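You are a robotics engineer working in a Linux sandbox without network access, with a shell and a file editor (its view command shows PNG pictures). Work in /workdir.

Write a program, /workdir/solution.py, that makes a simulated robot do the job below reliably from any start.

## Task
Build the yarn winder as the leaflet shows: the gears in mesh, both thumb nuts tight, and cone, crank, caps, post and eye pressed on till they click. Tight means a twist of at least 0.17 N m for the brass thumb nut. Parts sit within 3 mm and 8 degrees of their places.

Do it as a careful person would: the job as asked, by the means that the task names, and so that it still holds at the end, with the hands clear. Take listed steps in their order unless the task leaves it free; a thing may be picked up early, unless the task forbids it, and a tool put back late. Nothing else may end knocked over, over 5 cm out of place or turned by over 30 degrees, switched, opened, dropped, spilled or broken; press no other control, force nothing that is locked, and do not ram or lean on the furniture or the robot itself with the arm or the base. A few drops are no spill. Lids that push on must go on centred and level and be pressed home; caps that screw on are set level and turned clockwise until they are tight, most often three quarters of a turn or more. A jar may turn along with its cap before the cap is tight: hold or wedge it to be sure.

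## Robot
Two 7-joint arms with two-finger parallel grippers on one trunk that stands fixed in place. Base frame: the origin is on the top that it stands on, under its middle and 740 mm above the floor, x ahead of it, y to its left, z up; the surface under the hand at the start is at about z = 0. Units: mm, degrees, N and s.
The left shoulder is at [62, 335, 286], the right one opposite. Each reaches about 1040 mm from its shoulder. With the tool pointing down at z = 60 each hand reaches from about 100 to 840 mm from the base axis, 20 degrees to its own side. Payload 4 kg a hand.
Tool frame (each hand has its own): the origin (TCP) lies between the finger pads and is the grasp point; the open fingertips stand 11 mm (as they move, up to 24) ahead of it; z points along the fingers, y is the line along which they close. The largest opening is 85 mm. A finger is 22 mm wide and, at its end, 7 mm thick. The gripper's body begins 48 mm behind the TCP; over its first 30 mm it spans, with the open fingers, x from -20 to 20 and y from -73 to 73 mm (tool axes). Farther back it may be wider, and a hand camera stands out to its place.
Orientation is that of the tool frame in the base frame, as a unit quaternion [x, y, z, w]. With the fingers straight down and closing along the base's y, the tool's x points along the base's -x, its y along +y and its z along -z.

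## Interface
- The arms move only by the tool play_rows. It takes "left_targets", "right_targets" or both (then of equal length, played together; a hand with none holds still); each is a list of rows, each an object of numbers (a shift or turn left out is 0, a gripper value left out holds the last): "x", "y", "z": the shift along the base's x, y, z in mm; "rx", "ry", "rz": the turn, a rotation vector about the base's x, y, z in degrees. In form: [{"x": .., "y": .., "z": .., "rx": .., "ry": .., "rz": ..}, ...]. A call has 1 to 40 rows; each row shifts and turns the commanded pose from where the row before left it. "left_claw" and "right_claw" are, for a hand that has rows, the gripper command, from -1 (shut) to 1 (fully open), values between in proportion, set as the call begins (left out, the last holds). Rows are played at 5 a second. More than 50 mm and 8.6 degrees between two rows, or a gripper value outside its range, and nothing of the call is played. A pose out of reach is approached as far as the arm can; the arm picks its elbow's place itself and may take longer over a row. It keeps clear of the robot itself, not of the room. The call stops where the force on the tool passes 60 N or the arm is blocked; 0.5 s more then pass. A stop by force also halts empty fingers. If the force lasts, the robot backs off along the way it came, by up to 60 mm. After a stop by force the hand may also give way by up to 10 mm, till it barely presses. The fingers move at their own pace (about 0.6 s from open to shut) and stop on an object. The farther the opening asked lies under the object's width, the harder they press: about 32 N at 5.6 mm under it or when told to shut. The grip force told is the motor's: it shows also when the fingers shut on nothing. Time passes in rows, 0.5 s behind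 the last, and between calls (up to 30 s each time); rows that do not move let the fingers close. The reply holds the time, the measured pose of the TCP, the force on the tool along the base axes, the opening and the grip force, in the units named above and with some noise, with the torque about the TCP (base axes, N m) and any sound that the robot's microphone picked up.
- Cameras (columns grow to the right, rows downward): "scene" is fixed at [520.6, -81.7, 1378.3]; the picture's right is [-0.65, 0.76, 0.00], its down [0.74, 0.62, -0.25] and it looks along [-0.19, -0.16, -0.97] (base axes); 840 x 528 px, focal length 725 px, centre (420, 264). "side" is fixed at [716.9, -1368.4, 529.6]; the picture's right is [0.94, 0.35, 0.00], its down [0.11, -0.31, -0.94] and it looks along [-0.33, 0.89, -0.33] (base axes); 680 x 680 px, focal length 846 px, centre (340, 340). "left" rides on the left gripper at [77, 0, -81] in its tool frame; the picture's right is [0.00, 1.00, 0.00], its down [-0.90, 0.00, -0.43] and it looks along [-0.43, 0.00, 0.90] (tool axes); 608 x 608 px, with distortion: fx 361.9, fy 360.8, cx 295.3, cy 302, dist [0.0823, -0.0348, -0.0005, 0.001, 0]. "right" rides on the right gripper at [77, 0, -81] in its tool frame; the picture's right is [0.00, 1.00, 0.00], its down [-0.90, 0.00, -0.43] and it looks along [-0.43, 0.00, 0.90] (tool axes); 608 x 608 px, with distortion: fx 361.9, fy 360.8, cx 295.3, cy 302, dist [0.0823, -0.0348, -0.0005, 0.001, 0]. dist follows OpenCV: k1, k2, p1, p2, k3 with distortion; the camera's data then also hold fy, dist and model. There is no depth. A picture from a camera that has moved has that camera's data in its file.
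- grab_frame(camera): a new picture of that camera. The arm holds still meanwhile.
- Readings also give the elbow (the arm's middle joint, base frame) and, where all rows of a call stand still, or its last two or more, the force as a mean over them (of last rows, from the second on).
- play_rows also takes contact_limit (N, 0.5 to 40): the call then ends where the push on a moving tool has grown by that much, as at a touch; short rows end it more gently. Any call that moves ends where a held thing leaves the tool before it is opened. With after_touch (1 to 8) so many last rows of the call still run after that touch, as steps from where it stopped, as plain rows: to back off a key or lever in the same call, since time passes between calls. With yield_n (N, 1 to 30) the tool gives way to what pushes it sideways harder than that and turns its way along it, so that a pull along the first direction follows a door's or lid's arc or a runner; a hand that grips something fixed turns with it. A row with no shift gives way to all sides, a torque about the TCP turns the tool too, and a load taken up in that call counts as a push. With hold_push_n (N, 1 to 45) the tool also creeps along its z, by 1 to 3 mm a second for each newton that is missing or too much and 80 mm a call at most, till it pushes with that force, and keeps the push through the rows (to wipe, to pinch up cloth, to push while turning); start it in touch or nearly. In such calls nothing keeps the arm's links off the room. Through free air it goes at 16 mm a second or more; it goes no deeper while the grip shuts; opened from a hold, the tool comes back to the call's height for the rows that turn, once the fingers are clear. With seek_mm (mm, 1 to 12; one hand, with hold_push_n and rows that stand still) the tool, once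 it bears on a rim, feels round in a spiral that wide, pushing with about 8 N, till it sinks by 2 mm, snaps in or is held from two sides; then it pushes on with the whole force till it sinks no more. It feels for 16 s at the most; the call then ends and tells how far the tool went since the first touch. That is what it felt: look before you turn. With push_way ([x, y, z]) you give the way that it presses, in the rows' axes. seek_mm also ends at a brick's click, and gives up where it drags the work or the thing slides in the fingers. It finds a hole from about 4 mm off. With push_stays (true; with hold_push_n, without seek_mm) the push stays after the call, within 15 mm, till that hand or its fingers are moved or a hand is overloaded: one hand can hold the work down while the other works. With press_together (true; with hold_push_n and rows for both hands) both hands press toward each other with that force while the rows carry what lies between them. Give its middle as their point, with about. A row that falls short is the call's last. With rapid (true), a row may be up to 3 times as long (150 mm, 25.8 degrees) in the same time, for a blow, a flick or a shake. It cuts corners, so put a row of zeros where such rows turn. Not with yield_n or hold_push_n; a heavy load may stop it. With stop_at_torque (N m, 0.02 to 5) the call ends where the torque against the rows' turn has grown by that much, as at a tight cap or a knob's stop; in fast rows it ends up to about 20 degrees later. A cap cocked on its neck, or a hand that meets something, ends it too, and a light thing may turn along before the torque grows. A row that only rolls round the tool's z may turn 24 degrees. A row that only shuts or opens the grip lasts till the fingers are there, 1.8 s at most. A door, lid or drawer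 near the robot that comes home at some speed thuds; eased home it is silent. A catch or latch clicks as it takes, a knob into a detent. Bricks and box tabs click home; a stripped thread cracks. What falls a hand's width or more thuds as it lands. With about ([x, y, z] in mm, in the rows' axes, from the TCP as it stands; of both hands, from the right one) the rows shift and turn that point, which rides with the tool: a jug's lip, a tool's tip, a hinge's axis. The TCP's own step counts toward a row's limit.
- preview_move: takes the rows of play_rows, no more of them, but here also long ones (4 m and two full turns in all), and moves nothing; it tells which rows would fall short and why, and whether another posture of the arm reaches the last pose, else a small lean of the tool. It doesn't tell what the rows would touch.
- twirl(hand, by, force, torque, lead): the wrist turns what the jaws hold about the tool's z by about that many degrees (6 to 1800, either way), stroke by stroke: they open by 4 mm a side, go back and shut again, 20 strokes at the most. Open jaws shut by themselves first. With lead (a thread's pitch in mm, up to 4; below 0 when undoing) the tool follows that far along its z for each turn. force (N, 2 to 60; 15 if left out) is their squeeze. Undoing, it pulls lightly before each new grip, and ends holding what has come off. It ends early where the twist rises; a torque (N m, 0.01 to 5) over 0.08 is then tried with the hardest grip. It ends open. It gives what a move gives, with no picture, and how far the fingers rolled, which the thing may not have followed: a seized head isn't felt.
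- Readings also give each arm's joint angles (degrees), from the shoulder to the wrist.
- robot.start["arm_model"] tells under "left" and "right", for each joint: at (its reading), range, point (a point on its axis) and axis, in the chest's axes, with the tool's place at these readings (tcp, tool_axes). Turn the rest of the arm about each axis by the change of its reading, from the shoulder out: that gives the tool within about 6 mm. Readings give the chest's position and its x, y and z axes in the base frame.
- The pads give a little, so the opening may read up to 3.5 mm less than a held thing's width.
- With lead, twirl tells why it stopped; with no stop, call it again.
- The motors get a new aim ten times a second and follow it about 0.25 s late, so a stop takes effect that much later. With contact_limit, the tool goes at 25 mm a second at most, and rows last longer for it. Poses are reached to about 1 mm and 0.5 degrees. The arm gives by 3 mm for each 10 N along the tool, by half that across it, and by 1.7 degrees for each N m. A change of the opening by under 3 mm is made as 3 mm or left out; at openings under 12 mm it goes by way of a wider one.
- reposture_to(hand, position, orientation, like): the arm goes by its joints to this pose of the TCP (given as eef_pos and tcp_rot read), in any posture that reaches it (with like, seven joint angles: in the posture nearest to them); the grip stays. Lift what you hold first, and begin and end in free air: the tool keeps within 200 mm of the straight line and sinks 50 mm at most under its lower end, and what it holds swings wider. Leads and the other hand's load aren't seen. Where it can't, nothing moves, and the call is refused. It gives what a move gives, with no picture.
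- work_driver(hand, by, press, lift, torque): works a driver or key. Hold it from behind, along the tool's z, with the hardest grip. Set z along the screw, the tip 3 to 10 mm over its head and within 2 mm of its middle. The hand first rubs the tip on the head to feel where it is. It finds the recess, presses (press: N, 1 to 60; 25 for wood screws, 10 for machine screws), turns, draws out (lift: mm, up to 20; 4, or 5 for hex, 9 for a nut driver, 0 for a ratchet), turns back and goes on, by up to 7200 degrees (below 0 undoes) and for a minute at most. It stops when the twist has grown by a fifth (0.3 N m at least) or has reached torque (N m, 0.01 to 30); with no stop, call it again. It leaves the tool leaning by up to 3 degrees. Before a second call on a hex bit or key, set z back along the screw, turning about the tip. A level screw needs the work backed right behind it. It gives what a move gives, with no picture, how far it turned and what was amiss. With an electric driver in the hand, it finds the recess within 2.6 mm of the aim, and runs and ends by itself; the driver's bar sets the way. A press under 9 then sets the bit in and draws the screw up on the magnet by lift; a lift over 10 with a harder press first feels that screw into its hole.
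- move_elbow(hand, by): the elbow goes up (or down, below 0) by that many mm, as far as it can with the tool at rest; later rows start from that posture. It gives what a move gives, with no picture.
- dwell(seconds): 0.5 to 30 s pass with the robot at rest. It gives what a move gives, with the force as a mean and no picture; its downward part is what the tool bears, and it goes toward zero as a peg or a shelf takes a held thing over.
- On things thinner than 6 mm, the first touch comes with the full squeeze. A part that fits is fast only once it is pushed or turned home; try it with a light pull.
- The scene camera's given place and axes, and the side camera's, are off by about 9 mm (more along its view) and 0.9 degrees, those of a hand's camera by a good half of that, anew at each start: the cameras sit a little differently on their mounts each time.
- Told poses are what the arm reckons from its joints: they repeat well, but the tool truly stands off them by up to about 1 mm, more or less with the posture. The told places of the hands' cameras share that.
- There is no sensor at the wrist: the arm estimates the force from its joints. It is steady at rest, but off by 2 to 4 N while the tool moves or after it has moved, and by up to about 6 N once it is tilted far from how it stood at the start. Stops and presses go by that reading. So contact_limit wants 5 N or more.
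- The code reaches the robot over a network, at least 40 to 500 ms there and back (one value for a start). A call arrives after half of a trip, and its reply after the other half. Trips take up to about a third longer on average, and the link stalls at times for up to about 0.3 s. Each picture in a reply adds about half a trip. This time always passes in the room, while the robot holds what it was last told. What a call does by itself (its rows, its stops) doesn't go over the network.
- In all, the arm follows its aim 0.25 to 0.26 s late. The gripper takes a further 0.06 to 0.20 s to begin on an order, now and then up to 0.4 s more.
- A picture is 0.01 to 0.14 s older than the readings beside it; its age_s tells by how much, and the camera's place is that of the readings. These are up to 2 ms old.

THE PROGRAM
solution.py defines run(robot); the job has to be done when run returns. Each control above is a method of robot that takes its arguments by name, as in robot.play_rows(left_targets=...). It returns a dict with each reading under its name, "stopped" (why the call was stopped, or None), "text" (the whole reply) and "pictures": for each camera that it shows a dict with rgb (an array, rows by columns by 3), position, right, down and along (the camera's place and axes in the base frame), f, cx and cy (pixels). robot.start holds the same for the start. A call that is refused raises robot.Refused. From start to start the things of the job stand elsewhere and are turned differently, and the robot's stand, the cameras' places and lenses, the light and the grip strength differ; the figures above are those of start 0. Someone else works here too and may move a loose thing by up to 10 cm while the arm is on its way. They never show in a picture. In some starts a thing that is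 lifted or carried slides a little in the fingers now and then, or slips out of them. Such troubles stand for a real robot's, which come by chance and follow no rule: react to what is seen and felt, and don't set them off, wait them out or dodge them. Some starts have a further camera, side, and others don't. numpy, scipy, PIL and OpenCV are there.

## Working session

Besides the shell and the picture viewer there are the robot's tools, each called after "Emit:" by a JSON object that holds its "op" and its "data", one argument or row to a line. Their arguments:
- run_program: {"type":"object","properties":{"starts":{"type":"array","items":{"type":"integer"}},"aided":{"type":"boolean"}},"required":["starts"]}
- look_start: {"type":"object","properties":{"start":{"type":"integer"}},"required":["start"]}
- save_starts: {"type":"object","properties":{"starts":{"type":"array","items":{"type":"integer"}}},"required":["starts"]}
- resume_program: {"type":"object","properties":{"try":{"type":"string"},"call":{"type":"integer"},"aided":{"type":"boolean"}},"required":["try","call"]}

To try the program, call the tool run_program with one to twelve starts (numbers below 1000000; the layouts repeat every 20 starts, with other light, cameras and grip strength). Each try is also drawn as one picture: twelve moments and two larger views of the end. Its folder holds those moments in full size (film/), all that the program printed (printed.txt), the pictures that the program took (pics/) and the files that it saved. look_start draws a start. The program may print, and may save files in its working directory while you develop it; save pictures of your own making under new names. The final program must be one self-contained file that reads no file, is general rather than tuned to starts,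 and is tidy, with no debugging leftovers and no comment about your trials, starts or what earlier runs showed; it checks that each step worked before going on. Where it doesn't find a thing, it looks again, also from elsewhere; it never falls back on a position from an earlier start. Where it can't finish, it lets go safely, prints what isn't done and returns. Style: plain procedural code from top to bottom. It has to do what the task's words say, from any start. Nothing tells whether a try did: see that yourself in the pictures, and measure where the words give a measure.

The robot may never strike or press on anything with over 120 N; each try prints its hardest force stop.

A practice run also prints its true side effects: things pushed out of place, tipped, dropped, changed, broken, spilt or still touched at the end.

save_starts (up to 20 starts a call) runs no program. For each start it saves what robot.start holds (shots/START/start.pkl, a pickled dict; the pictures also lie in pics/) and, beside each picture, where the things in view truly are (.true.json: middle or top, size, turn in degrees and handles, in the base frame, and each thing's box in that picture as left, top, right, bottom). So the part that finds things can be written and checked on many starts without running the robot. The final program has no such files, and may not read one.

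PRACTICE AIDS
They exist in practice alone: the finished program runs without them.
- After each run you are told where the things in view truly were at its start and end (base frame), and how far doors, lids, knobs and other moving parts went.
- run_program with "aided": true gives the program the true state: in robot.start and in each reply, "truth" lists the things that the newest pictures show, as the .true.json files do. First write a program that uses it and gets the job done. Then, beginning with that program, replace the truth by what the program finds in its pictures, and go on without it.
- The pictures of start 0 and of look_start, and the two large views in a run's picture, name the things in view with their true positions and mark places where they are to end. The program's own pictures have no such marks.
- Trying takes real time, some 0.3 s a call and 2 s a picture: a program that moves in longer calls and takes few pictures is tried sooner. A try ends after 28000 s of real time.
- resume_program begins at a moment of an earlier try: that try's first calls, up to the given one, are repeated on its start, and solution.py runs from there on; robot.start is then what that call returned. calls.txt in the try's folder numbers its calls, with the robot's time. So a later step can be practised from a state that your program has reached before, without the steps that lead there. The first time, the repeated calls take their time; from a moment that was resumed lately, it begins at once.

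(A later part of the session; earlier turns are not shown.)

```bash
cd /workdir && wc -l src/*.py && ls runs | tail -8 && python3 sm.py 028 170 60
```

```text
    90 src/a_head.py
   139 src/b_shapes.py
   192 src/c_vision.py
   206 src/d_arms.py
   291 src/e_motion.py
   149 src/f_find.py
   313 src/f_parts.py
   188 src/f_refind.py
   251 src/g_plan.py
   115 src/h_handle.py
   324 src/i_build.py
  2258 total
027_start41
027_start42
027_start46
027_start58
028_start44
028_start49
028_start51
028_start53
== 028_start44 [5014s c1559 p301] END real 6770 cpu 1412 |     if len(world.shots) > LIMIT[0] or world.calls > LIMIT[1]: raise KeyboardInterrupt('dev budget') /                                                               ^^^^^^^^^^^^^^^^^^^^^^^^^^^^^^^^^^^^^ / KeyboardInterrupt: dev budget
  setup p0: posture right [-28. 32. -61. 120. 38. 50. 94.] [ 14. 19. -3. 121. 1. 40. 133.]
  setup: 7 search views
  first bush p14: DROP bush 8 20 (-107.6,52.6,48.9) yaw 28.5 lean 0.5
  first bush p14: SETBACK dropped
  first bush: 1 search views
  first bush p18: examined bush [ 432. -139. 8.] promise 0.85 (420.2,-132.3,10.3) yaw -28.9 lean 98.2 score 0.56 colour 0.55 even 1 certainty 9.8
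  first bush p18: truth ('brass bush', 98, array([ 0.2, 0.7, -0.3])) at [-65.9 61.7 8.7]
  third bush p24: detour bush right -75 (420,-132,10) yaw -28 lean 98 to (384,-4,0) yaw 120 lean 0
  pinion p30: DROP pinion 7 16 (-169.0,-34.4,34.5) yaw -177.3 lean 1.7
  pinion p30: SETBACK dropped
  pinion: 1 search views
  pinion p34: examined pinion [ 298. -126. 13.] promise 0.58 (293.1,-94.1,17.9) yaw -167.3 lean 99.0 score 0.51 colour 0.50 even 0 certainty 10.8
  pinion p34: truth ('blue pinion', 99, array([-0.2, 0.8, 0.2])) at [-78.6 -71.3 13.1]
  pinion p34: detour spacer right 15 (219,-137,-0) yaw 0 lean 0 to (384,-4,0) yaw 0 lean 0
  pinion p35: gone? spacer (291.2,-140.2,-0.1) yaw 0.0 lean 0.0 0.07468814263877332 1.01
  pinion p35: SETBACK a part is not where it was
  pinion p35: posture right [ 57. -14. 57. 129. -16. 59. 98.] [ -2. -5. 8. 128. -27. 64. 113.]
  pinion: 1 search views
  pinion p38: posture right [ 60. 24. 51. 142. -69. 42. -41.] [ -15. 26. -46. 140. 4. 12. -120.]
  pinion p39: examined spacer [ 284. -149. 16.] promise 0.39 (282.6,-143.4,0.0) yaw 0.0 lean 0.0 score 0.65 colour 0.44 even 1 certainty 8.8
  pinion p39: truth ('black spacer', 0, array([ 0.4, 0.4, -0. ])) at [-61. -86.9 16.4]
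  pinion p39: detour spacer right 15 (282,-143,0) yaw 0 lean 0 to (384,-4,0) yaw 20 lean 0
  pinion p41: detour pinion right -75 (293,-94,17) yaw -167 lean 99 to (358,95,0) yaw 20 lean 0
  pinion p41: posture right [ 45. 31. 48. 140. -69. 50. -20.] [-20. 31. -39. 137. -17. 16. -79.]
  pinion p43: in hand pinion [-1.9 -0.2 -0.1 0. -0. -0.1] 0.21 loose 0.23
  pinion p43: posture right [ 82. 46. 47. 88. -37. 62. -6.] [ 54. 39. -2. 87. 1. 54. -36.]
  pinion p45: posture right [ 78. 44. 79. 122. -51. 60. -61.] [ 25. 22. -2. 120. 2. 38. -118.]
  drive gear p50: detour drive gear right 15 (183,-532,-0) yaw -35 lean 0 to (358,120,0) yaw 40 lean 0
  drive gear p50: posture right [-13. 38. 70. 126. -36. 62. 41.] [-63. 23. -2. 124. -0. 48. -5.]
  drive gear p51: posture right [ 71. 57. 45. 71. -44. 82. -14.] [ 50. 51. -1. 69. -9. 71. -37.]
  drive gear p52: posture right [ 83. 50. 51. 84. -40. 66. -16.] [ 56. 42. -1. 82. 1. 56. -47.]
  drive gear p53: posture right [ 46. 22. 42. 127. -25. 39. 74.] [ 11. 19. -3. 126. 1. 35. 45.]
  first spacer p55: posture right [ 83. 50. 64. 102. -50. 62. -40.] [ 44. 35. -2. 101. 1. 44. -86.]
  first spacer p56: DROP spacer 7 8 (-61.9,-0.1,79.2) yaw 60.1 lean 0.3
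  first spacer p56: SETBACK dropped
  first spacer p56: posture right [164. 30. 130. 132. -12. 48. -27.] [ 74. -10. 4. 131. 30. 53. -87.]
  first spacer: 1 search views
  first spacer p57: posture right [ 89. 56. 84. 74. -31. 100. -103.] [ 70. 37. 30. 73. 0. 92. -133.]
  first spacer: 1 search views
  first spacer p58: posture right [ 77. 68. 78. 43. -21. 100. -88.] [ 65. 57. 23. 42. 23. 99. -109.]
  first spacer: 1 search views
  first spacer p59: posture right [-34. 17. 45. 107. -28. 83. 149.] [-72. 14. -3. 106. -19. 77. 136.]
  first spacer: 1 search views
  first spacer p60: posture right [ 26. 42. -1. 113. -42. 61. 157.] [ -6. 56. -51. 112. -0. 47. 114.]
  first spacer p61: posture left [ -7. 37. -11. 142. -56. 40. 173.] [-36. 52. -54. 141. -6. 20. 115.]
  first spacer p62: posture right [ 1. 38. -17. 143. -72. 35. 176.] [-23. 52. -54. 142. -24. 11. 124.]
  first spacer p63: examined spacer [143. 26. 8.] promise 0.20 (135.7,-24.3,8.0) yaw -92.4 lean 90.0 score 0.34 colour -0.01 even 1 certainty 1.9
  first spacer p63: truth [] at [-197.5 -232.4 8.4]
  first spacer: 1 search views
  first spacer p64: posture right [-45. 56. 49. 77. -31. 82. 35.] [-70. 49. -1. 76. 4. 75. 7.]
  first spacer p65: posture right [-38. 53. 70. 111. -79. 68. -67.] [ -82. 34. -2. 109. -33. 27. -101.]
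  first spacer p67: examined spacer [ 212. -789. 8.] promise 0.17 (254.7,-786.4,21.8) yaw 0.4 lean 90.0 score 0.20 colour -0.00 even 1 certainty 0.0
  first spacer: 1 search views
  first spacer p69: posture right [ 20. 31. 46. 130. -55. 52. -22.] [-16. 26. -2. 129. -33. 35. -47.]
  first spacer p71: examined spacer [ 364. -312. 8.] promise 0.18 (326.3,-330.8,0.0) yaw -2.2 lean 65.0 score 0.19 colour -0.19 even 0 certainty 0.0
  first spacer p72: posture right [ 51. 31. 43. 129. -74. 36. -69.] [ 17. 26. -2. 128. -49. 16. -93.]
  first spacer p74: examined spacer [ 406. -140. 8.] promise 0.16 (456.0,-172.9,17.2) yaw -179.3 lean 89.7 score 0.30 colour 0.01 even 0 certainty 1.4
  first spacer p74: truth [] at [-47.5 86.4 17.6]
  first spacer p77: examined spacer [ 496. -294. 8.] promise 0.16 (499.3,-292.9,7.7) yaw -90.0 lean 90.0 score 0.22 colour 0.12 even 1 certainty 0.0
  first spacer p82: SETBACK the first spacer would not go on
== 028_start49 [992s c272 p67] END real 1848 cpu 465 | bridge: no hand can get at the bridge / bridge: no hand can get at the bridge / Stopped: the bridge could not be built in. Not done: bridge, first nut, second nut, platter, cone, green cap, crank, grip, end cap, post, eye
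  setup p0: posture left [ 16. 37. -2. 112. -53. 58. 143.] [-17. 51. -55. 111. -8. 38. 101.]
  setup p3: posture right [ -8. 36. -73. 124. 45. 53. 59.] [ 40. 16. -3. 126. 1. 38. 106.]
  setup p5: posture right [ 57. 40. 9. 87. -1. 77. -169.] [ 82. 50. 54. 88. -27. 84. -143.]
  setup: 1 search views
  setup p7: posture right [-57. 10. 51. 113. -12. 81. -7.] [-106. 8. -6. 112. -6. 79. -18.]
  setup: 2 search views
  setup p9: posture left [ -14. -21. -97. 115. -16. 88. -165.] [ 43. 32. -89. 115. 14. 84. 129.]
  setup: 1 search views
  setup p10: posture left [ -92. -28. -129. 114. -24. 71. 6.] [ 56. 20. 3. 115. -10. 63. -17.]
  setup: 1 search views
  first bush p12: DROP bush 4 11 (87.1,43.2,58.1) yaw 110.0 lean 0.4
  first bush p12: SETBACK dropped
  first bush: 1 search views
  first bush p15: posture right [ 38. 27. -9. 127. -141. -39. -140.] [ 43. 27. -2. 127. 35. 37. 45.]
  first bush p16: examined bush [ 340. -180. 8.] promise 0.70 (326.1,-182.0,9.9) yaw 0.4 lean 98.2 score 0.48 colour 0.47 even 1 certainty 7.2
  first bush p16: truth ('brass bush', 98, array([ 0.7, -0.1, 0. ])) at [78.4 69.5 8.5]
  first bush p16: posture left [ 48. 53. -62. 100. 53. 62. -24.] [ 85. 36. 2. 101. -1. 43. 23.]
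  first bush p17: posture left [ 26. 53. -63. 101. 54. 62. -4.] [ 64. 35. 2. 103. -1. 43. 44.]
  second bush p19: detour bush right 15 (286,-357,-0) yaw 0 lean 0 to (358,72,0) yaw 20 lean 0
  second bush p21: in hand bush [ 0.1 0.1 0. -0. 0. -0. ] 0.31 USED [-2.3 0.2 1.4 -0. 2.3 -0.7] 0.66
  third bush p24: detour bush right -75 (326,-182,9) yaw 0 lean 98 to (358,72,0) yaw -60 lean 0
  third bush p25: look bush [-3.4 0.3 0. 0. 0. -1.9] fit 0.71 share 0.95 score 0.28
  pinion p29: posture left [ 58. 65. -56. 53. 50. 81. -75.] [ 77. 55. 1. 55. -1. 71. -51.]
  pinion p30: posture left [ 23. 57. -74. 100. 58. 71. -22.] [ 64. 32. 2. 101. -1. 47. 29.]
  double gear p32: posture left [-15. 34. -70. 137. 50. 43. -63.] [ 39. 15. 3. 138. -2. 27. -4.]
  double gear p33: DROP double gear 5 16 (-190.0,-1.7,52.8) yaw 128.3 lean 7.9
  double gear p33: SETBACK dropped
  double gear p33: posture left [ -39. 71. -120. 110. 45. 89. 36.] [ 10. 10. 5. 112. -25. 71. 126.]
  double gear: 1 search views
  double gear p34: posture left [ 0. 55. -76. 114. 56. 85. -12.] [ 46. 28. 2. 116. 17. 52. 34.]
  double gear p35: posture left [-78. 90. -99. 127. 54. 64. 46.] [-71. 50. -56. 128. -3. 37. 113.]
  double gear p36: posture left [ 0. 51. -82. 131. 72. 78. 25.] [ 54. 19. 3. 133. 39. 31. 64.]
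  double gear p37: examined double gear [323. 165. 17.] promise 0.47 (334.3,176.1,27.6) yaw -133.0 lean 123.0 score 0.54 colour 0.68 even 1 certainty 26.8
  double gear p37: truth ('white double gear', 123, array([ 1.3, -0.7, -0.5])) at [-266.4 56.2 18.1]
  double gear p37: detour double gear left -90 (334,176,27) yaw -133 lean 123 to (358,97,0) yaw -100 lean 0
  double gear p37: posture left [ 26. 53. -62. 126. 68. 82. -1.] [ 68. 33. 2. 127. 44. 44. 27.]
  double gear p38: posture left [ 61. 61. -2. 83. 31. 86. -160.] [ 86. 68. 44. 84. -1. 78. -130.]
  drive gear p43: detour drive gear right 30 (207,-376,-0) yaw -124 lean 0 to (358,97,0) yaw -160 lean 0
  drive gear p44: detour drive gear right 30 (208,-373,-0) yaw -45 lean 0 to (358,97,0) yaw -80 lean 0
  drive gear p45: detour drive gear right 30 (208,-373,-0) yaw 34 lean 0 to (358,97,0) yaw 0 lean 0
  drive gear p46: detour drive gear right 30 (208,-373,-0) yaw -45 lean 0 to (358,97,0) yaw -80 lean 0
  first spacer p53: in hand spacer [ 0.5 0.2 0. -0. 0. -0. ] 0.24 USED [-1.3 0.4 3.3 -0. 1.8 0.3] 0.40
  second spacer p55: DROP spacer 2 8 (184.2,54.1,35.6) yaw 98.7 lean 0.7
  second spacer p55: SETBACK dropped
  second spacer p55: posture right [ 61. -50. 54. 132. 22. 65. 41.] [-44. -9. 5. 130. -25. 68. 119.]
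  second spacer: 1 search views
  second spacer p56: posture right [ 48. 38. 58. 123. -33. 62. 32.] [ 6. 28. -2. 121. -2. 51. -6.]
  second spacer p57: posture right [ 65. 22. 43. 141. 13. 21. 83.] [ 29. 19. -3. 140. 46. 30. 46.]
  second spacer p58: posture right [ 41. 36. 73. 139. -61. 63. -12.] [-44. 27. -45. 137. -3. 24. -85.]
  second spacer p59: examined spacer [ 319. -281. 16.] promise 0.50 (318.8,-282.1,0.1) yaw 0.0 lean 0.0 score 0.60 colour 0.81 even 1 certainty 10.7
  second spacer p59: truth ('black spacer', 0, array([ 0.2, 0.1, -0.1])) at [178.8 50.7 16.7]
  second spacer p59: posture right [ 67. 43. 86. 138. -56. 55. -46.] [ 8. 18. -3. 137. 2. 26. -118.]
  second spacer p60: posture right [ 70. 14. 46. 138. -19. 33. 80.] [ 29. 12. -4. 137. 2. 30. 55.]
  second spacer p61: in hand spacer [ 0.5 0.2 0. -0. -0. 0. ] 0.31 USED [-1.6 0.3 4.1 0. 1.6 0.1] 0.45
  bridge p63: DROP bridge 4 6 (12.0,22.4,96.3) yaw -0.6 lean 0.5
  bridge p63: SETBACK dropped
  bridge: 1 search views
  bridge p65: posture right [ 12. 16. -55. 133. 51. 41. 74.] [ 54. 9. -5. 134. 36. 31. 91.]
  bridge p67: examined bridge [ 332. -112. 4.] promise 0.56 (331.5,-111.4,-1.1) yaw -92.8 lean 0.0 score 0.72 colour 0.32 even 1 certainty 10.3
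  bridge p67: truth ('grey bridge plate', 180, array([ 0.5, -0.6, 1.1])) at [ 8.2 63. 3.5]
== 028_start51 [855s c299 p67] END real 1607 cpu 375 | bridge: no hand can get at the bridge / bridge: no hand can get at the bridge / Stopped: the bridge could not be built in. Not done: bridge, first nut, second nut, platter, cone, green cap, crank, grip, end cap, post, eye
  setup: 5 search views
  setup p11: posture right [ 16. 44. -70. 102. 17. 103. 143.] [ 101. 38. 68. 105. -11. 100. -143.]
  setup: 4 search views
  third bush p22: DROP bush 4 13 (185.0,97.7,37.6) yaw 72.3 lean 0.4
  third bush p22: SETBACK dropped
  third bush: 1 search views
  third bush p26: examined bush [ 660. -365. 13.] promise 0.99 (660.4,-365.0,-0.4) yaw 0.0 lean 0.0 score 0.57 colour 0.63 even 1 certainty 12.8
  third bush p26: truth ('brass bush', 0, array([-0.4, -1. , 1. ])) at [171.7 86.9 13.8]
  third bush p28: in hand bush [-1.3 0. -0.1 0. -0. 0. ] 0.31 USED [ 3. 0. -1.8 -0. 8. 0.1] 0.45
  pinion p30: detour pinion right 15 (258,-328,-0) yaw 50 lean 0 to (435,-420,0) yaw 20 lean 0
  pinion p33: DROP pinion 4 10 (18.2,-57.2,48.2) yaw 35.5 lean 0.3
  pinion p33: SETBACK dropped
  pinion: 1 search views
  pinion p37: examined pinion [ 436. -486. 13.] promise 0.70 (465.1,-499.5,18.4) yaw 132.1 lean 99.5 score 0.54 colour 0.52 even 0 certainty 10.9
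  pinion p37: truth ('blue pinion', 99, array([-0. , 0.2, -0. ])) at [ 97.5 -156.4 13.9]
  pinion p37: detour pinion right -75 (465,-499,18) yaw 132 lean 99 to (435,-420,0) yaw -80 lean 0
  pinion p37: posture right [-42. 28. -27. 140. 125. 17. 53.] [ -51. 32. -40. 140. -63. -24. -119.]
  pinion p38: posture right [-34. 63. 14. 84. 136. -94. -14.] [-65. 72. -42. 83. -5. 77. 130.]
  pinion p39: in hand pinion [-1.8 -1.3 -0.1 -0. -0. 1.2] 0.24 loose 0.25
  pinion p39: posture right [ 12. 28. 34. 115. 157. -43. -44.] [-15. 26. -2. 114. 1. 40. 112.]
  pinion p40: posture right [ 13. 30. 38. 114. 155. -44. -52.] [-16. 26. -2. 113. 1. 40. 101.]
  pinion p41: posture right [ 26. 28. 27. 113. 162. -43. -33.] [ 5. 27. -2. 112. 1. 41. 128.]
  double gear p43: detour double gear right 30 (211,-372,0) yaw 44 lean 0 to (524,-507,0) yaw 20 lean 0
  double gear p43: posture right [ 33. 59. 81. 126. 141. -78. -119.] [-17. 30. -2. 125. 1. 55. -1.]
  double gear p44: posture right [ -2. 75. 72. 57. 120. -112. -164.] [-26. 61. -1. 55. -6. 92. -13.]
  double gear p44: reposture right [ 28. 34. 92. 77. 145. -102. -145.] [-23. 15. -3. 76. 1. 89. -1.]
  double gear p44: refused it found no way there; nothing moved
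  double gear p44: SETBACK the right arm found no way
  double gear p44: posture right [ 7. 73. 67. 58. 138. -102. -134.] [-16. 61. -1. 56. 9. 92. 14.]
  double gear p44: posture right [ 7. 73. 67. 58. 138. -102. -134.] [-16. 61. -1. 56. 9. 92. 14.]
  double gear p45: posture right [ 14. 52. 62. 94. 131. -67. -89.] [-22. 38. -2. 93. 1. 49. 50.]
  double gear p46: posture right [ 34. 37. 48. 109. 144. -50. -42.] [ 1. 31. -2. 108. 1. 42. 102.]
  double gear p48: check double gear [ 0. 0. 2.2 0. 0. -0.4] 0.36 [([17.0, 54.0], -45.0, 0)]
  drive gear p48: detour drive gear right -15 (711,-655,-0) yaw -4 lean 0 to (524,-507,0) yaw 0 lean 0
  drive gear p48: posture right [ -4. 65. 65. 61. 114. -70. -141.] [-28. 54. -1. 59. -1. 52. 8.]
  drive gear p49: DROP drive gear 7 11 (236.3,-100.9,35.5) yaw 42.4 lean 2.0
  drive gear p49: SETBACK dropped
  drive gear p49: posture right [ 52. 34. 100. 117. 128. -53. -141.] [-20. 7. -6. 115. 14. 34. -26.]
  drive gear: 1 search views
  drive gear p50: posture right [ 3. 63. 65. 64. 133. -101. -158.] [-23. 51. -1. 63. -2. 86. -8.]
  drive gear p51: posture right [ 20. 36. 49. 109. 154. -32. -20.] [-14. 29. -2. 108. 30. 33. 109.]
  drive gear p52: posture right [-32. 38. 2. 90. 155. -56. 109.] [-35. 38. -2. 90. -23. 56. -73.]
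  drive gear p53: examined drive gear [ 531. -513. 33.] promise 0.79 (531.3,-512.9,-0.1) yaw -3.6 lean 0.0 score 0.49 colour 0.75 even 1 certainty 21.6
  drive gear p53: truth ('green drive gear', 0, array([-0.3, -0.1, 0.6])) at [ 184.2 -108.7 33.2]
  first spacer p58: in hand spacer [-0.8 0.2 -0. -0. 0. 0. ] 0.33 USED [-2.1 0.2 2.7 -0. 1.1 0.3] 0.45
  bridge p63: DROP bridge 1 7 (19.4,80.6,52.5) yaw -1.6 lean 0.4
  bridge p63: SETBACK dropped
  bridge: 1 search views
  bridge p67: examined bridge [ 537. -273. 4.] promise 0.44 (537.5,-273.5,-0.3) yaw -47.0 lean 0.0 score 0.76 colour 0.38 even 1 certainty 12.0
  bridge p67: truth ('grey bridge plate', 0, array([-0.5, -0.5, 0.3])) at [20.5 66.4 4.5]
  bridge p67: SETBACK no hand can get at the bridge
  bridge p67: SETBACK no hand can get at the bridge
  bridge p67: SETBACK no hand can get at the bridge
  bridge p67: SETBACK no hand can get at the bridge
  bridge p67: SETBACK no hand can get at the bridge
  bridge p67: SETBACK no hand can get at the bridge
  bridge p67: SETBACK no hand can get at the bridge
  bridge p67: SETBACK no hand can get at the bridge
  bridge p67: SETBACK no hand can get at the bridge
  bridge p67: SETBACK no hand can get at the bridge
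== 028_start53 [1872s c690 p139] END real 2887 cpu 565 | post: dropped / eye: dropped / The yarn winder is built.
  setup: 1 search views
  setup p7: posture right [ 8. 54. 85. 79. -29. 100. -107.] [ -11. 34. 33. 78. -1. 91. -138.]
  setup: 4 search views
  second bush p15: DROP bush 11 14 (-18.8,-17.9,68.5) yaw 11.8 lean 2.6
  second bush p15: SETBACK dropped
  second bush: 1 search views
  second bush p19: examined bush [ 355. -196. 22.] promise 0.40 (359.8,-199.1,13.9) yaw 0.0 lean 0.0 score 0.61 colour 0.20 even 1 certainty 9.3
  second bush p19: truth ('brass bush', 0, array([ 0.2, -0.9, 0.7])) at [-4.2 -9.8 27.8]
  pinion p26: DROP pinion 3 21 (-249.3,-133.4,34.4) yaw 111.8 lean 2.3
  pinion p26: SETBACK dropped
  pinion: 1 search views
  pinion p29: posture left [-12. 34. -11. 121. -38. 58. 151.] [-41. 49. -57. 120. -3. 46. 112.]
  pinion p30: examined pinion [241. 51. 32.] promise 0.56 (241.4,50.6,-0.3) yaw -82.6 lean 0.1 score 0.48 colour 0.60 even 0 certainty 10.5
  pinion p30: truth ('blue pinion', 0, array([ 0.6, -0.6, 0.8])) at [-253.7 -128.4 32.7]
  pinion p31: posture left [107. 38. 74. 125. -47. 53. -30.] [ 59. 21. 3. 123. -1. 36. -81.]
  pinion p32: DROP pinion 8 18 (-129.9,-44.3,63.2) yaw -125.1 lean 2.9
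  pinion p32: SETBACK dropped
  pinion: 1 search views
  pinion p34: posture left [ 89. 35. 73. 134. -73. 56. -56.] [ 40. 19. 3. 133. -48. 23. -84.]
  pinion p36: examined pinion [294. 53. 13.] promise 0.74 (318.6,73.1,18.1) yaw 77.1 lean 99.3 score 0.51 colour 0.66 even 0 certainty 12.0
  pinion p36: truth ('blue pinion', 99, array([ 1.4, -0.9, 0.2])) at [-256.2 -76.2 13.3]
  pinion p36: detour pinion left -60 (318,73,18) yaw 77 lean 99 to (335,72,0) yaw 60 lean 0
  pinion p38: in hand pinion [ 0.1 -1.5 -0. 0. 0. 1.8] 0.26 loose 0.28
  double gear p44: DROP double gear 12 15 (-0.9,-1.5,102.6) yaw 6.3 lean 1.1
  double gear p44: SETBACK dropped
  double gear: 1 search views
  double gear p46: posture right [-20. 30. -54. 131. 76. 34. 87.] [ 18. 20. -3. 132. 40. 12. 121.]
  double gear p48: examined double gear [ 433. -220. 17.] promise 0.37 (441.7,-208.3,27.8) yaw 87.2 lean 123.6 score 0.51 colour 0.56 even 0 certainty 18.7
  double gear p48: truth ('white double gear', 123, array([ 0.7, -0.8, -0.5])) at [17.6 64.4 18. ]
  double gear p48: detour double gear right 120 (441,-208,27) yaw 87 lean 123 to (285,-2,27) yaw 147 lean 123
  double gear p49: posture right [ 20. 41. -48. 115. 43. 41. 23.] [ 51. 31. -2. 116. -4. 32. 68.]
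  double gear p50: detour double gear right 75 (285,-2,27) yaw 147 lean 123 to (285,-2,0) yaw 140 lean 0
  double gear p50: posture right [-32. 75. -70. 121. 38. 31. 65.] [-22. 59. -49. 122. -16. 25. 119.]
  double gear p51: look double gear [ -5.2 -15.3 -0. 0. -0. 3.1] fit 0.39 share 1.01 score 0.14
  double gear p51: SETBACK a part is not where it was
  double gear p51: posture right [ -57. 30. -105. 125. 16. 46. 36.] [ 33. -4. 12. 126. -29. 52. 86.]
  double gear: 1 search views
  double gear p52: posture right [ 31. 41. -57. 117. 59. 66. 28.] [ 68. 26. -2. 118. 31. 43. 56.]
  double gear p55: examined double gear [280. -32. 17.] promise 0.48 (265.2,-28.3,27.6) yaw -155.7 lean 123.1 score 0.54 colour 0.72 even 0 certainty 23.0
  double gear p55: truth ('white double gear', 123, array([-0.1, -0.4, -0.5])) at [-170.6 -89.3 18. ]
  double gear p55: detour double gear right -75 (265,-28,27) yaw -155 lean 123 to (285,-2,0) yaw 120 lean 0
  double gear p57: posture right [ 21. 39. -50. 112. 40. 48. -3.] [ 54. 28. -2. 113. 2. 39. 33.]
  double gear p58: posture right [ 17. 44. -62. 112. 50. 55. 32.] [ 55. 28. -2. 114. 2. 39. 79.]
  drive gear p62: posture right [-23. 28. -49. 124. 32. 41. 12.] [ 11. 19. -3. 126. 1. 35. 45.]
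  first spacer p64: posture right [-39. 44. -52. 105. 44. 53. 57.] [ -8. 33. -2. 107. 1. 41. 95.]
  second spacer p68: posture right [-33. 28. -52. 125. 33. 42. 48.] [ 4. 18. -3. 127. 1. 35. 83.]
  bridge p71: posture right [-17. 29. -49. 123. 33. 42. 36.] [ 17. 20. -3. 124. 2. 36. 69.]
  first nut p74: posture right [ -7. 38. -56. 117. 42. 48. 52.] [ 29. 25. -2. 119. 2. 37. 93.]
  cone p82: detour cone right 45 (573,148,20) yaw 170 lean 95 to (310,-2,0) yaw -20 lean 0
  cone p82: posture right [ 72. 60. -0. 81. 68. 56. -131.] [ 95. 67. 44. 82. 19. 35. -100.]
  cone p83: DROP cone 15 21 (-118.8,-2.3,69.0) yaw 84.3 lean 34.1
  cone p83: SETBACK dropped
  cone: 1 search views
  cone p85: posture right [ 10. 47. -67. 113. 74. 64. 67.] [ 50. 27. -2. 114. 34. 31. 100.]
  cone p87: examined cone [406. -18. 17.] promise 0.73 (411.4,-57.2,20.7) yaw 98.1 lean 95.7 score 0.80 colour 0.75 even 1 certainty 12.0
  cone p87: truth ('white yarn cone', 96, array([ 0. , -0.1, 0.2])) at [-182.5 36.6 17.3]
  cone p87: detour cone left 105 (411,-57,20) yaw 98 lean 95 to (260,-27,20) yaw 58 lean 95
  cone p89: detour cone left 45 (260,-27,20) yaw 58 lean 95 to (260,-27,0) yaw 0 lean 0
  cone p90: DROP cone 13 20 (-160.8,-101.9,40.7) yaw 70.9 lean 37.2
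  cone p90: SETBACK dropped
```

```bash
cd /workdir && cat src/a_head.py src/g_plan.py src/h_handle.py
```

```text
"""Builds the yarn winder of the leaflet with two arms and their hand cameras.

Lengths are in mm and angles in degrees. A pose is a 4 x 4 matrix in the robot's frame.
The frame of a part has its origin in the middle of its underside and z up, as it is built in.
The frame of the winder's base has x from the post to the crank and y toward the leaflet.
"""
import functools
import itertools
from types import SimpleNamespace as Record

import cv2
import numpy as np
from numpy.linalg import inv, norm
from scipy.ndimage import gaussian_filter
from scipy.spatial.distance import cdist
from scipy.spatial.transform import Rotation

HANDS = ("left", "right")
world = Record()


class Setback(Exception):
    """Something did not go as planned; the step is looked at anew."""


class DeadEnd(Exception):
    """The job can't be finished."""


# ---------------------------------------------------------------- geometry

def pose(shift=(0, 0, 0), turn=(0, 0, 0)):
    T = np.eye(4)
    T[:3, :3] = cv2.Rodrigues(np.radians(np.array(turn, float)))[0]
    T[:3, 3] = shift
    return T


def spin(angle):
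    return pose(turn=(0, 0, angle))


def raised(T, height):
    return pose((0, 0, height)) @ T


def backed(T, distance):
    return T @ pose((0, 0, -distance))


def apply(T, points):
    return np.asarray(points, float) @ T[:3, :3].T + T[:3, 3]


def unit(v):
    return v / np.maximum(norm(v, axis=-1, keepdims=True), 1e-9)


def wrap(angle, period=360):
    return (angle + period / 2) % period - period / 2


def heading(v):
    return np.degrees(np.arctan2(v[1], v[0]))


def lean(T):
    return np.degrees(np.arccos(np.clip(T[2, 2], -1, 1)))


def step_between(A, B):
    """The shift and the turn from pose A to pose B, along the robot's axes."""
    turn = Rotation.from_matrix(B[:3, :3] @ A[:3, :3].T).as_rotvec(degrees=True)
    return np.r_[B[:3, 3] - A[:3, 3], turn]


def stepped(T, step):
    return pose(T[:3, 3] + step[:3], step[3:]) @ pose(-T[:3, 3]) @ T


def line(A, B, shift=20.0, turn=6.0):
    """Evenly spaced poses after A, up to B."""
    step = step_between(A, B)
    count = int(max(norm(step[:3]) / shift, norm(step[3:]) / turn)) + 1
    return [stepped(A, step * (i + 1) / count) for i in range(count)]


def pointing(point, yaw, tilt=0):
    """A tool pose with the fingers down. At a tilt below zero the camera is on the upper side."""
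    return pose(point) @ spin(yaw) @ pose(turn=(0, 180 - tilt, 0))
# ---------------------------------------------------------------- choosing hands and grasps

def hold(z, width, depth, yaws=None, x=0.0):
    """A place to grip a part: how wide it is there, how far the fingertips pass it, and the yaws unless it is round."""
    return Record(point=np.array([x, 0, z]), width=width, depth=depth, yaws=yaws, endwise=False)


def endwise(length, depth, x=0.0):
    """A grip on top and bottom of a part that lies on its side."""
    return Record(point=np.array([x, 0, length / 2]), width=length, depth=depth, yaws=(90, -90), endwise=True)


SQUARELY = (0, 90, 180, 270)
HOLDS = {
    "bush": [hold(15, 12.6, 7)],
    "pinion": [hold(44, 20, 9)],
    "double gear": [hold(29, 20, 6)],
    "drive gear": [hold(44, 20, 9)],
    "spacer": [hold(22, 16, 8)],
    "bridge": [hold(5, 32, 8, (0, 180))],
    "nut": [hold(9, 25, 6)],
    "platter": [hold(19, 23.8, 6)],
    "cone": [hold(50, 33.5, 8), hold(59, 32, 8)],
    "green cap": [hold(7, 27.9, 5)],
    "crank": [hold(7, 27, 5.5, (0, 180), x=-3)],
    "grip": [hold(13, 19.8, 7)],
    "end cap": [hold(6, 16, 4)],
    "post": [hold(79, 13.8, 9, SQUARELY)],
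    "eye": [hold(8, 15.8, 6, (90, 270)), hold(22.2, 18.9, 6, (0, 180))],
}
HOLDS_FOR_MOVING = {
    "bush": [hold(21, 12.6, 7), hold(1.2, 19.6, 4), endwise(26.8, 6)],
    "pinion": [hold(27, 20, 7)],
    "double gear": [hold(5, 52, 5)],
    "drive gear": [hold(16, 58, 5)],
    "spacer": [hold(10, 16, 7), endwise(32, 6)],
    "bridge": [hold(5, 32, 8, (0, 180), x) for x in (-68, 68)],
    "nut": [hold(5.5, 25, 4), endwise(14, 6)],
    "platter": [hold(5, 55.8, 5)],
    "cone": [endwise(77.7, 8)],
    "green cap": [endwise(14, 6)],
    "crank": [hold(31, 7.7, 7, x=CRANK_PIN), endwise(13, 6, x=5)],
    "grip": [hold(18, 19.8, 7), endwise(24, 6)],
    "end cap": [hold(8.5, 16, 4), endwise(12.8, 6)],
    "post": [hold(45, 13.8, 6, SQUARELY)],
    "eye": [endwise(31.6, 5)],
}
SCANT_GRIPS = ((5, 5), (0, 4), (-5, 5), (6.5, 4), (0, 3), (-6.5, 4), (7, 3), (-7, 3))


def fit_fingers(place, aim, T, own, near):
    """How the fingers get round a part: less deep, off the middle or less open where they would touch something."""
    side = 1 if (T @ aim)[2, 0] > 0 else -1
    for gap, (shift, depth) in itertools.product((14, 7), [(0, place.depth), (0, 0.75 * place.depth), *SCANT_GRIPS]):
        G = aim @ pose((side * shift, 0, depth - fingertip(place.width)))
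        parted = [hand_boxes(place.width + 4), hand_boxes(place.width + gap)]
        if (above_table(hand_boxes(place.width), T @ G) > 1.3 and all(clearance(boxes, T @ G, own) > 0.8 for boxes in parted)
                and all(clearance(boxes, T @ G, near) > 2.2 for boxes in parted)):
            cost = 3 * abs(place.depth - depth) + 2 * abs(shift) + 5 * (14 - gap)
            return Record(hold=place, G=G, opening=place.width + gap, cost=cost)
    return None


def grasps(kind, holds, T, tilts, cloud=None):
    """Ways to grip a part that rests at T: records with the hold, the opening and the tool's pose in the part's frame."""
    result, own, level = [], apply(T, SHAPES[kind].cloud), heading(T[2, :2])
    near = own[:0] if cloud is None else cloud[cdist(cloud, own[::10]).min(axis=1) < 60]
    for rank, place in enumerate(holds):
        yaws = place.yaws or (range(0, 360, 15) if abs(T[2, 2]) > 0.97 else (level, level + 180))
        for yaw, tilt in itertools.product(yaws, tilts):
            aim = pointing(place.point, yaw, tilt)
            if place.endwise:
                aim, tilt = pose(place.point) @ spin(level + tilt) @ pose(turn=(yaw, 0, 0)), 90
            roll = abs((T @ aim)[2, 1])
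            grasp = fit_fingers(place, aim, T, own, near) if roll < 0.7 and lean(T @ aim) > 117 else None
            if grasp:
                grasp.tilt, grasp.cost = tilt, grasp.cost + 30 * rank + 200 * max(roll - 0.2, 0)
                result.append(grasp)
    return result


def stand_off(kind, grasp):
    """How far back from a grasp the fingers are clear of the part, and the camera sees it well."""
    return max(55, 20 + fingertip(grasp.hold.width) - apply(inv(grasp.G), SHAPES[kind].corners)[:, 2].min())


def effort(hand, poses, width, cloud, least_room):
    """What it costs to have the hand at these poses; infinite where it has no room or can't reach."""
    if any(hand == barred and norm(step_between(poses[0], T)) < 12 for barred, T in world.barred):
        return np.inf
    boxes = hand_boxes(width)
    room = min(clearance(boxes, T, cloud) for T in poses)
    if room < least_room or min(above_table(boxes, T) for T in poses) < 1:
        return np.inf
    Q = []
    for T in (poses[0], poses[-1]):
        Q.append(easiest_posture(hand, T))
        if Q[-1] is None:
            return np.inf
    crowding = max(430 - norm(poses[0][:2, 3] - world.arms[other_hand(hand)].shoulder[:2]), 0)
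    crowding += max(260 - off_wall(world.arms[hand].shoulder), 0)
    tightness = 4 * max(14 - room, 0) + 3 * max(24 - headroom(poses[-1], width), 0)
    return strain(world.arms[hand], np.array(Q)).max() + tightness + 0.7 * crowding


def effort_on_table(hand, kind, T, grasp, cloud):
    """The cost of taking up, or setting down, a part at T."""
    poses = [backed(T @ grasp.G, stand_off(kind, grasp) * share) for share in (0, 0.3, 0.6, 1)]
    return grasp.cost + effort(hand, poses, grasp.opening, cloud, 2.2)


def seat_of(step):
    below = world.built[step.on].T if step.on in world.built else seat_of(step_for(step.on))
    return below @ step.place


def best_seat(hand, step, G, width, cloud):
    """Of the turns of the part that are alike in its seat, the easiest for this grasp: its cost and the turn."""
    seat = seat_of(step)
    turns = np.arange(0, 360, step.alike)
    if step.alike < 90:
        across = heading(world.base.T[:3, 0]) - heading((seat @ G)[:3, 1]) + 90
        turns = across + turns + (0 if step.fit != "thread" else step.sweep / 2)
    if step.fit == "thread":
        turns = turns[[0, len(turns) // 2]]
    best = (np.inf, 0)
    for turn in turns:
        T = seat @ spin(turn) @ G
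        cost = effort(hand, [raised(T, height) for height in (0, 20, 40, 70)], width + 8, cloud, 1.5)
        if step.sweep and cost < np.inf:
            swept = T @ spin(step.sweep)
            cost = max(cost, effort(hand, [swept], width + 8, cloud, 1.5))
            if cost < np.inf and abs(easiest_posture(hand, swept)[6] - easiest_posture(hand, T)[6]) > 150:
                continue
        best = min(best, (cost, turn))
    return best


def direct_plan(step, part, T, seat_costs):
    """The easiest way to take the part from T straight to its seat: cost, hand and grasp."""
    best = (np.inf, None, None)
    if lean(T) > 10:
        return best
    cloud = obstacles(part)
    for hand, grasp in itertools.product(HANDS, grasps(part.kind, HOLDS[part.kind], T, [0])):
        key = (hand, grasp.cost, round(heading(grasp.G[:3, 1])) % 360 * (step.alike >= 90))
        if key not in seat_costs:
            seat_costs[key] = best_seat(hand, step, grasp.G, grasp.hold.width, cloud)[0]
        cost = seat_costs[key] + 25 * (hand != world.last_hand)
        if cost < best[0]:
            cost += effort_on_table(hand, part.kind, T, grasp, cloud)
            best = (cost, hand, grasp) if cost < best[0] else best
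    return best


def free_spots(part, hand):
    """Empty places on the mat, those first that are roomy and handy."""
    grid = np.array([(x, y, 0) for x in range(-350, 351, 25) for y in range(-260, 111, 25) if not -185 < y < -115])
    spots = apply(world.room, grid) * (1, 1, 0)
    cloud = obstacles(part)[::3]
    room = np.array([norm(cloud[:, :2] - spot[:2], axis=1).min() for spot in spots])
    room -= norm(SHAPES[part.kind].corners[:, :2], axis=1).max()
    reach = np.array([np.abs(norm(spots[:, :2] - world.arms[h].shoulder[:2], axis=1) - 470) for h in HANDS])
    cost = (np.maximum(reach[HANDS.index(hand)] - 90, 0) + 0.4 * np.maximum(reach - 150, 0).sum(axis=0)
            + 3 * np.maximum(70 - room, 0) + 0.15 * norm(grid, axis=1) + 40 * (grid[:, 1] < -150))
    chosen = []
    for i in np.argsort(cost):
        if room[i] > 22 and len(chosen) < 14 and all(norm(spots[i] - spot) > 55 for spot in chosen):
            chosen.append(spots[i])
    return chosen


def release(kind, T, G, width):
    """The pose in which to let a part go for it to come to rest at T, or None.

    Where the hand would lie too flat or touch the table, the part is tipped a little or held a little higher.
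    """
    shape, slant = SHAPES[kind], 180 - lean(T @ G)
    foot = norm(shape.corners[shape.corners[:, 2] < 1, :2] - shape.centroid[:2], axis=1).min()
    safe_tip = 0.6 * heading((shape.centroid[2], foot)) * (lean(T) < 1)
    for tip in np.linspace(0, min(safe_tip, slant), 4):
        tipped = stepped(T, np.r_[0, 0, 0, tip * unit(np.cross((T @ G)[:3, 2], (0, 0, -1)))])
        tipped = raised(tipped, -apply(tipped, shape.corners)[:, 2].min())
        drop = max(1.3 - above_table(hand_boxes(width), tipped @ G), 0)
        if slant - tip < 55 and drop < 1:
            break
    return raised(tipped, drop) if slant - tip < 63 and drop < 8 and abs((T @ G)[2, 1]) < 0.25 else None


def places_to_set_down(part, hand, grasp, attitude):
    """Yields poses where this hand can set the part down in an attitude, the easiest turns at each spot first."""
    cloud, let_go_at = obstacles(part), release(part.kind, attitude, grasp.G, grasp.hold.width)
    for spot in [] if let_go_at is None else free_spots(part, hand):
        places = [pose(spot) @ spin(yaw) for yaw in range(0, 360, 20)]
        costs = [effort_on_table(hand, part.kind, place @ let_go_at, grasp, cloud) for place in places]
        yield from (places[i] @ attitude for i in np.argsort(costs)[:2] if costs[i] < np.inf)


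def attitude_of(T):
    return pose((0, 0, T[2, 3])) @ pose(-T[:3, 3]) @ T


def ways_to_take(kind, T, cloud, to_stand=False):
    """The grasps on a part at T that have room and are in reach, the easiest of each sort, as hand and grasp.

    With to_stand, only those that can set it down upright.
    """
    ways = []
    for grasp in grasps(kind, HOLDS[kind] + HOLDS_FOR_MOVING[kind], T, range(-180, 180, 15), cloud):
        last = release(kind, np.eye(4), grasp.G, grasp.hold.width) if to_stand else T
        if last is not None:
            slants = 180 - np.array([lean(T @ grasp.G), lean(last @ grasp.G)])
            extra = 0.02 * slants @ slants + to_stand * (10 * last[2, 3] + 2 * lean(last))
            ways += [(effort_on_table(hand, kind, T, grasp, cloud) + extra, hand, grasp) for hand in HANDS]
    sorts = {}
    for cost, hand, grasp in sorted(ways, key=lambda way: way[0]):
        if cost < np.inf:
            sorts.setdefault((hand, grasp.tilt, grasp.hold.endwise), (hand, grasp))
    return list(sorts.values())


def detour_plan(part):
    """A way to set a part down better: hand, grasp and pose.

    It is stood up where it can be built in from, or else laid where it can be stood up from.
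    """
    cloud, seat_costs, second_best = obstacles(part), {}, None
    for hand, grasp in ways_to_take(part.kind, part.T, cloud, True)[:8]:
        for T in itertools.islice(places_to_set_down(part, hand, grasp, np.eye(4)), 16):
            if direct_plan(step_for(part.kind), part, T, seat_costs)[0] < np.inf:
                return hand, grasp, T
            second_best = second_best or (hand, grasp, T)
    for hand, grasp in [] if second_best else ways_to_take(part.kind, part.T, cloud)[:12]:
        side = grasp.G[:3, 2] * (-1, -1, 0) + 1e-3 * grasp.G[:3, 0]
        attitude = lying(part.kind, heading(side)) if lean(part.T) > 150 else attitude_of(part.T)
        for T in itertools.islice(places_to_set_down(part, hand, grasp, attitude), 8):
            if ways_to_take(part.kind, T, cloud, True):
                return hand, grasp, T
            if norm(T[:3, 3] - part.T[:3, 3]) > 50:
                second_best = second_best or (hand, grasp, T)
    return second_best


def parts_in_the_way(part):
    """The loose parts near one that has no room for a grasp, those first whose going alone would help."""
    near = [other for other in all_but(part, *world.built.values())
            if other.kind in HOLDS and norm(other.T[:2, 3] - part.T[:2, 3]) < 200]
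    near.sort(key=lambda other: norm(other.T[:2, 3] - part.T[:2, 3]))
    if not ways_to_take(part.kind, part.T, obstacles(part, *near)):
        return []
    return sorted(near, key=lambda other: not ways_to_take(part.kind, part.T, obstacles(part, other)))
# ---------------------------------------------------------------- taking and setting down

def reach(hand, goal, width=None, work=None):
    """Travels to a pose; where that fails, the pose of the work there is not planned again."""
    if not travel(hand, goal, width):
        world.barred.append((hand, goal if work is None else work))
        raise Setback(f"the {hand} arm found no way")


def grip(part, hand, grasp):
    """Goes in along the fingers and shuts them on a part."""
    goal, before = part.T @ grasp.G, tool(hand)
    go_straight(hand, goal, contact_limit=10)
    if is_at(hand, goal):
        set_jaws(hand, 0)
    log("grip", part.kind, hand, "tilt", grasp.tilt, step_between(goal, tool(hand)), readings(hand))  #D
    if not -4 < opening(hand) - grasp.hold.width < 3:
        set_jaws(hand, grasp.opening)
        go_straight(hand, before)
        world.barred.append((hand, goal))
        raise Setback(f"the grip on the {part.kind} failed")
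    in_hand = inv(tool(hand)) @ part.T
    part.in_hand = pose((0, -apply(in_hand, grasp.hold.point)[1], 0)) @ in_hand
    part.hand, part.width, part.grasp, part.attitude = hand, grasp.hold.width, grasp, attitude_of(part.T)


def take(part, hand, grasp):
    """Looks at a part from close by, grips it and lifts it. Leaves it if it stands other than was planned for."""
    distance, planned = stand_off(part.kind, grasp), part.T @ grasp.G
    reach(hand, backed(planned, distance), grasp.opening, planned)
    view = photograph(hand)
    look_at_loose_part(part, view)
    keep("take_" + part.kind, view, part.T[:3, 3], 150, 2)  #D
    if norm(step_between(planned, part.T @ grasp.G)) > 9:
        return False
    go_straight(hand, backed(part.T @ grasp.G, distance - 12), grasp.opening)
    grip(part, hand, grasp)
    cloud, boxes = obstacles(), part_boxes(part.kind)
    heights = [height for height in (35, 50, 65, 80) if clearance(boxes, raised(part.T, height), cloud) > 5]
    go_straight(hand, raised(tool(hand), min(heights, default=35)))
    return True


def look_at_held_part(part, view):
    """Measures how a part sits in the fingers, where it may have slid or swung."""
    frame, reaches = view.tool @ pose(apply(part.in_hand, part.grasp.hold.point)), (9, 5, 3, 2, 1.5)
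    fits = [fit_thing(part, [view], (1.5, 0.4, 0.3, 0, 0, 2), frame=frame, reaches=reaches[skip:]) for skip in (0, 2)]
    T, score = max(fits, key=lambda fit: fit[1])
    first = step_between(part.in_hand, inv(view.tool) @ T), score  #D
    best = needed = score * (1.35 if norm(T[:3, 3] - part.T[:3, 3]) < 2 else 1.1)
    for slide, swing in ((0, 0), (4, 0), (-4, 0), (0, 8), (0, -8), (0, 18), (0, -18), (9, 0)):
        start = frame @ pose((0, 0, slide), (0, swing, 0)) @ inv(frame) @ part.T
        other, other_score = fit_thing(part, [view], (3, 0.4, 3, 0, 6, 5), start, frame=frame, reaches=reaches)
        if not slide and not swing: second = step_between(part.in_hand, inv(view.tool) @ other), other_score  #D
        other_score -= 0.006 * np.degrees(np.arccos(min(other[:3, 2] @ part.T[:3, 2], 1)))
        if other_score > best:
            T, best = other, other_score
    log("in hand", part.kind, first[0], "%.2f" % first[1], *(["USED", step_between(part.in_hand, inv(view.tool) @ T), "%.2f" % best] if best > needed else ["loose %.2f" % second[1]]))  #D
    part.T, part.in_hand = T, inv(view.tool) @ T


def set_down(part, T):
    """Brings a held part to rest on the table at pose T."""
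    hand, let_go_at = part.hand, release(part.kind, T, part.grasp.G, part.width)
    reach(hand, raised(let_go_at, 30) @ inv(part.in_hand), work=let_go_at @ part.grasp.G)
    view = photograph(hand)
    look_at_held_part(part, view)
    keep("down_" + part.kind, view, part.T[:3, 3], 150, 2)  #D
    goal = let_go_at @ inv(part.in_hand)
    goal = raised(goal, max(2.5 - above_table(hand_boxes(part.width), goal), 0))
    go_straight(hand, raised(goal, 8))
    go_straight(hand, raised(goal, -2), pace=3, contact_limit=5)
    log("set down", part.kind, step_between(T, part.T), readings(hand))  #D
    part.hand, part.T = None, T
    set_jaws(hand, part.grasp.opening)
    go_straight(hand, backed(tool(hand), stand_off(part.kind, part.grasp)))


def put_aside(part):
    """Sets a held part down at a free place: upright if its grasp allows, else as it lay."""
    for attitude in (np.eye(4), part.attitude):
        for T in itertools.islice(places_to_set_down(part, part.hand, part.grasp, attitude), 6):
            if travel(part.hand, raised(release(part.kind, T, part.grasp.G, part.width), 30) @ inv(part.in_hand)):
                return set_down(part, T)
    raise Setback(f"there is no place to set the {part.kind} down")


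def move_to_better_place(part):
    """Stands a part up in good reach, or else clears a neighbour away from it."""
    plan = detour_plan(part)
    for other in [] if plan else parts_in_the_way(part):
        plan = detour_plan(other)
        if plan:
            part = other
            break
    if not plan:
        world.barred = []
        raise Setback(f"no hand can get at the {part.kind}")
    hand, grasp, T = plan
    log("detour", part.kind, hand, grasp.tilt, fmt(part.T), "to", fmt(T))  #D
    if take(part, hand, grasp):
        set_down(part, T)


def fetch(step):
    """Gets a part for the step into a hand that can build it in."""
    for _ in range(8):
        seat_costs = {}
        plans = [direct_plan(step, part, part.T, seat_costs) + (part,) for part in loose_parts(step.kind)]
        cost, hand, grasp, part = min(plans, key=lambda plan: plan[0])
        if cost == np.inf:
            move_to_better_place(part)
        elif take(part, hand, grasp):
            return part
    raise Setback(f"the {step.kind} could not be brought to hand")
```

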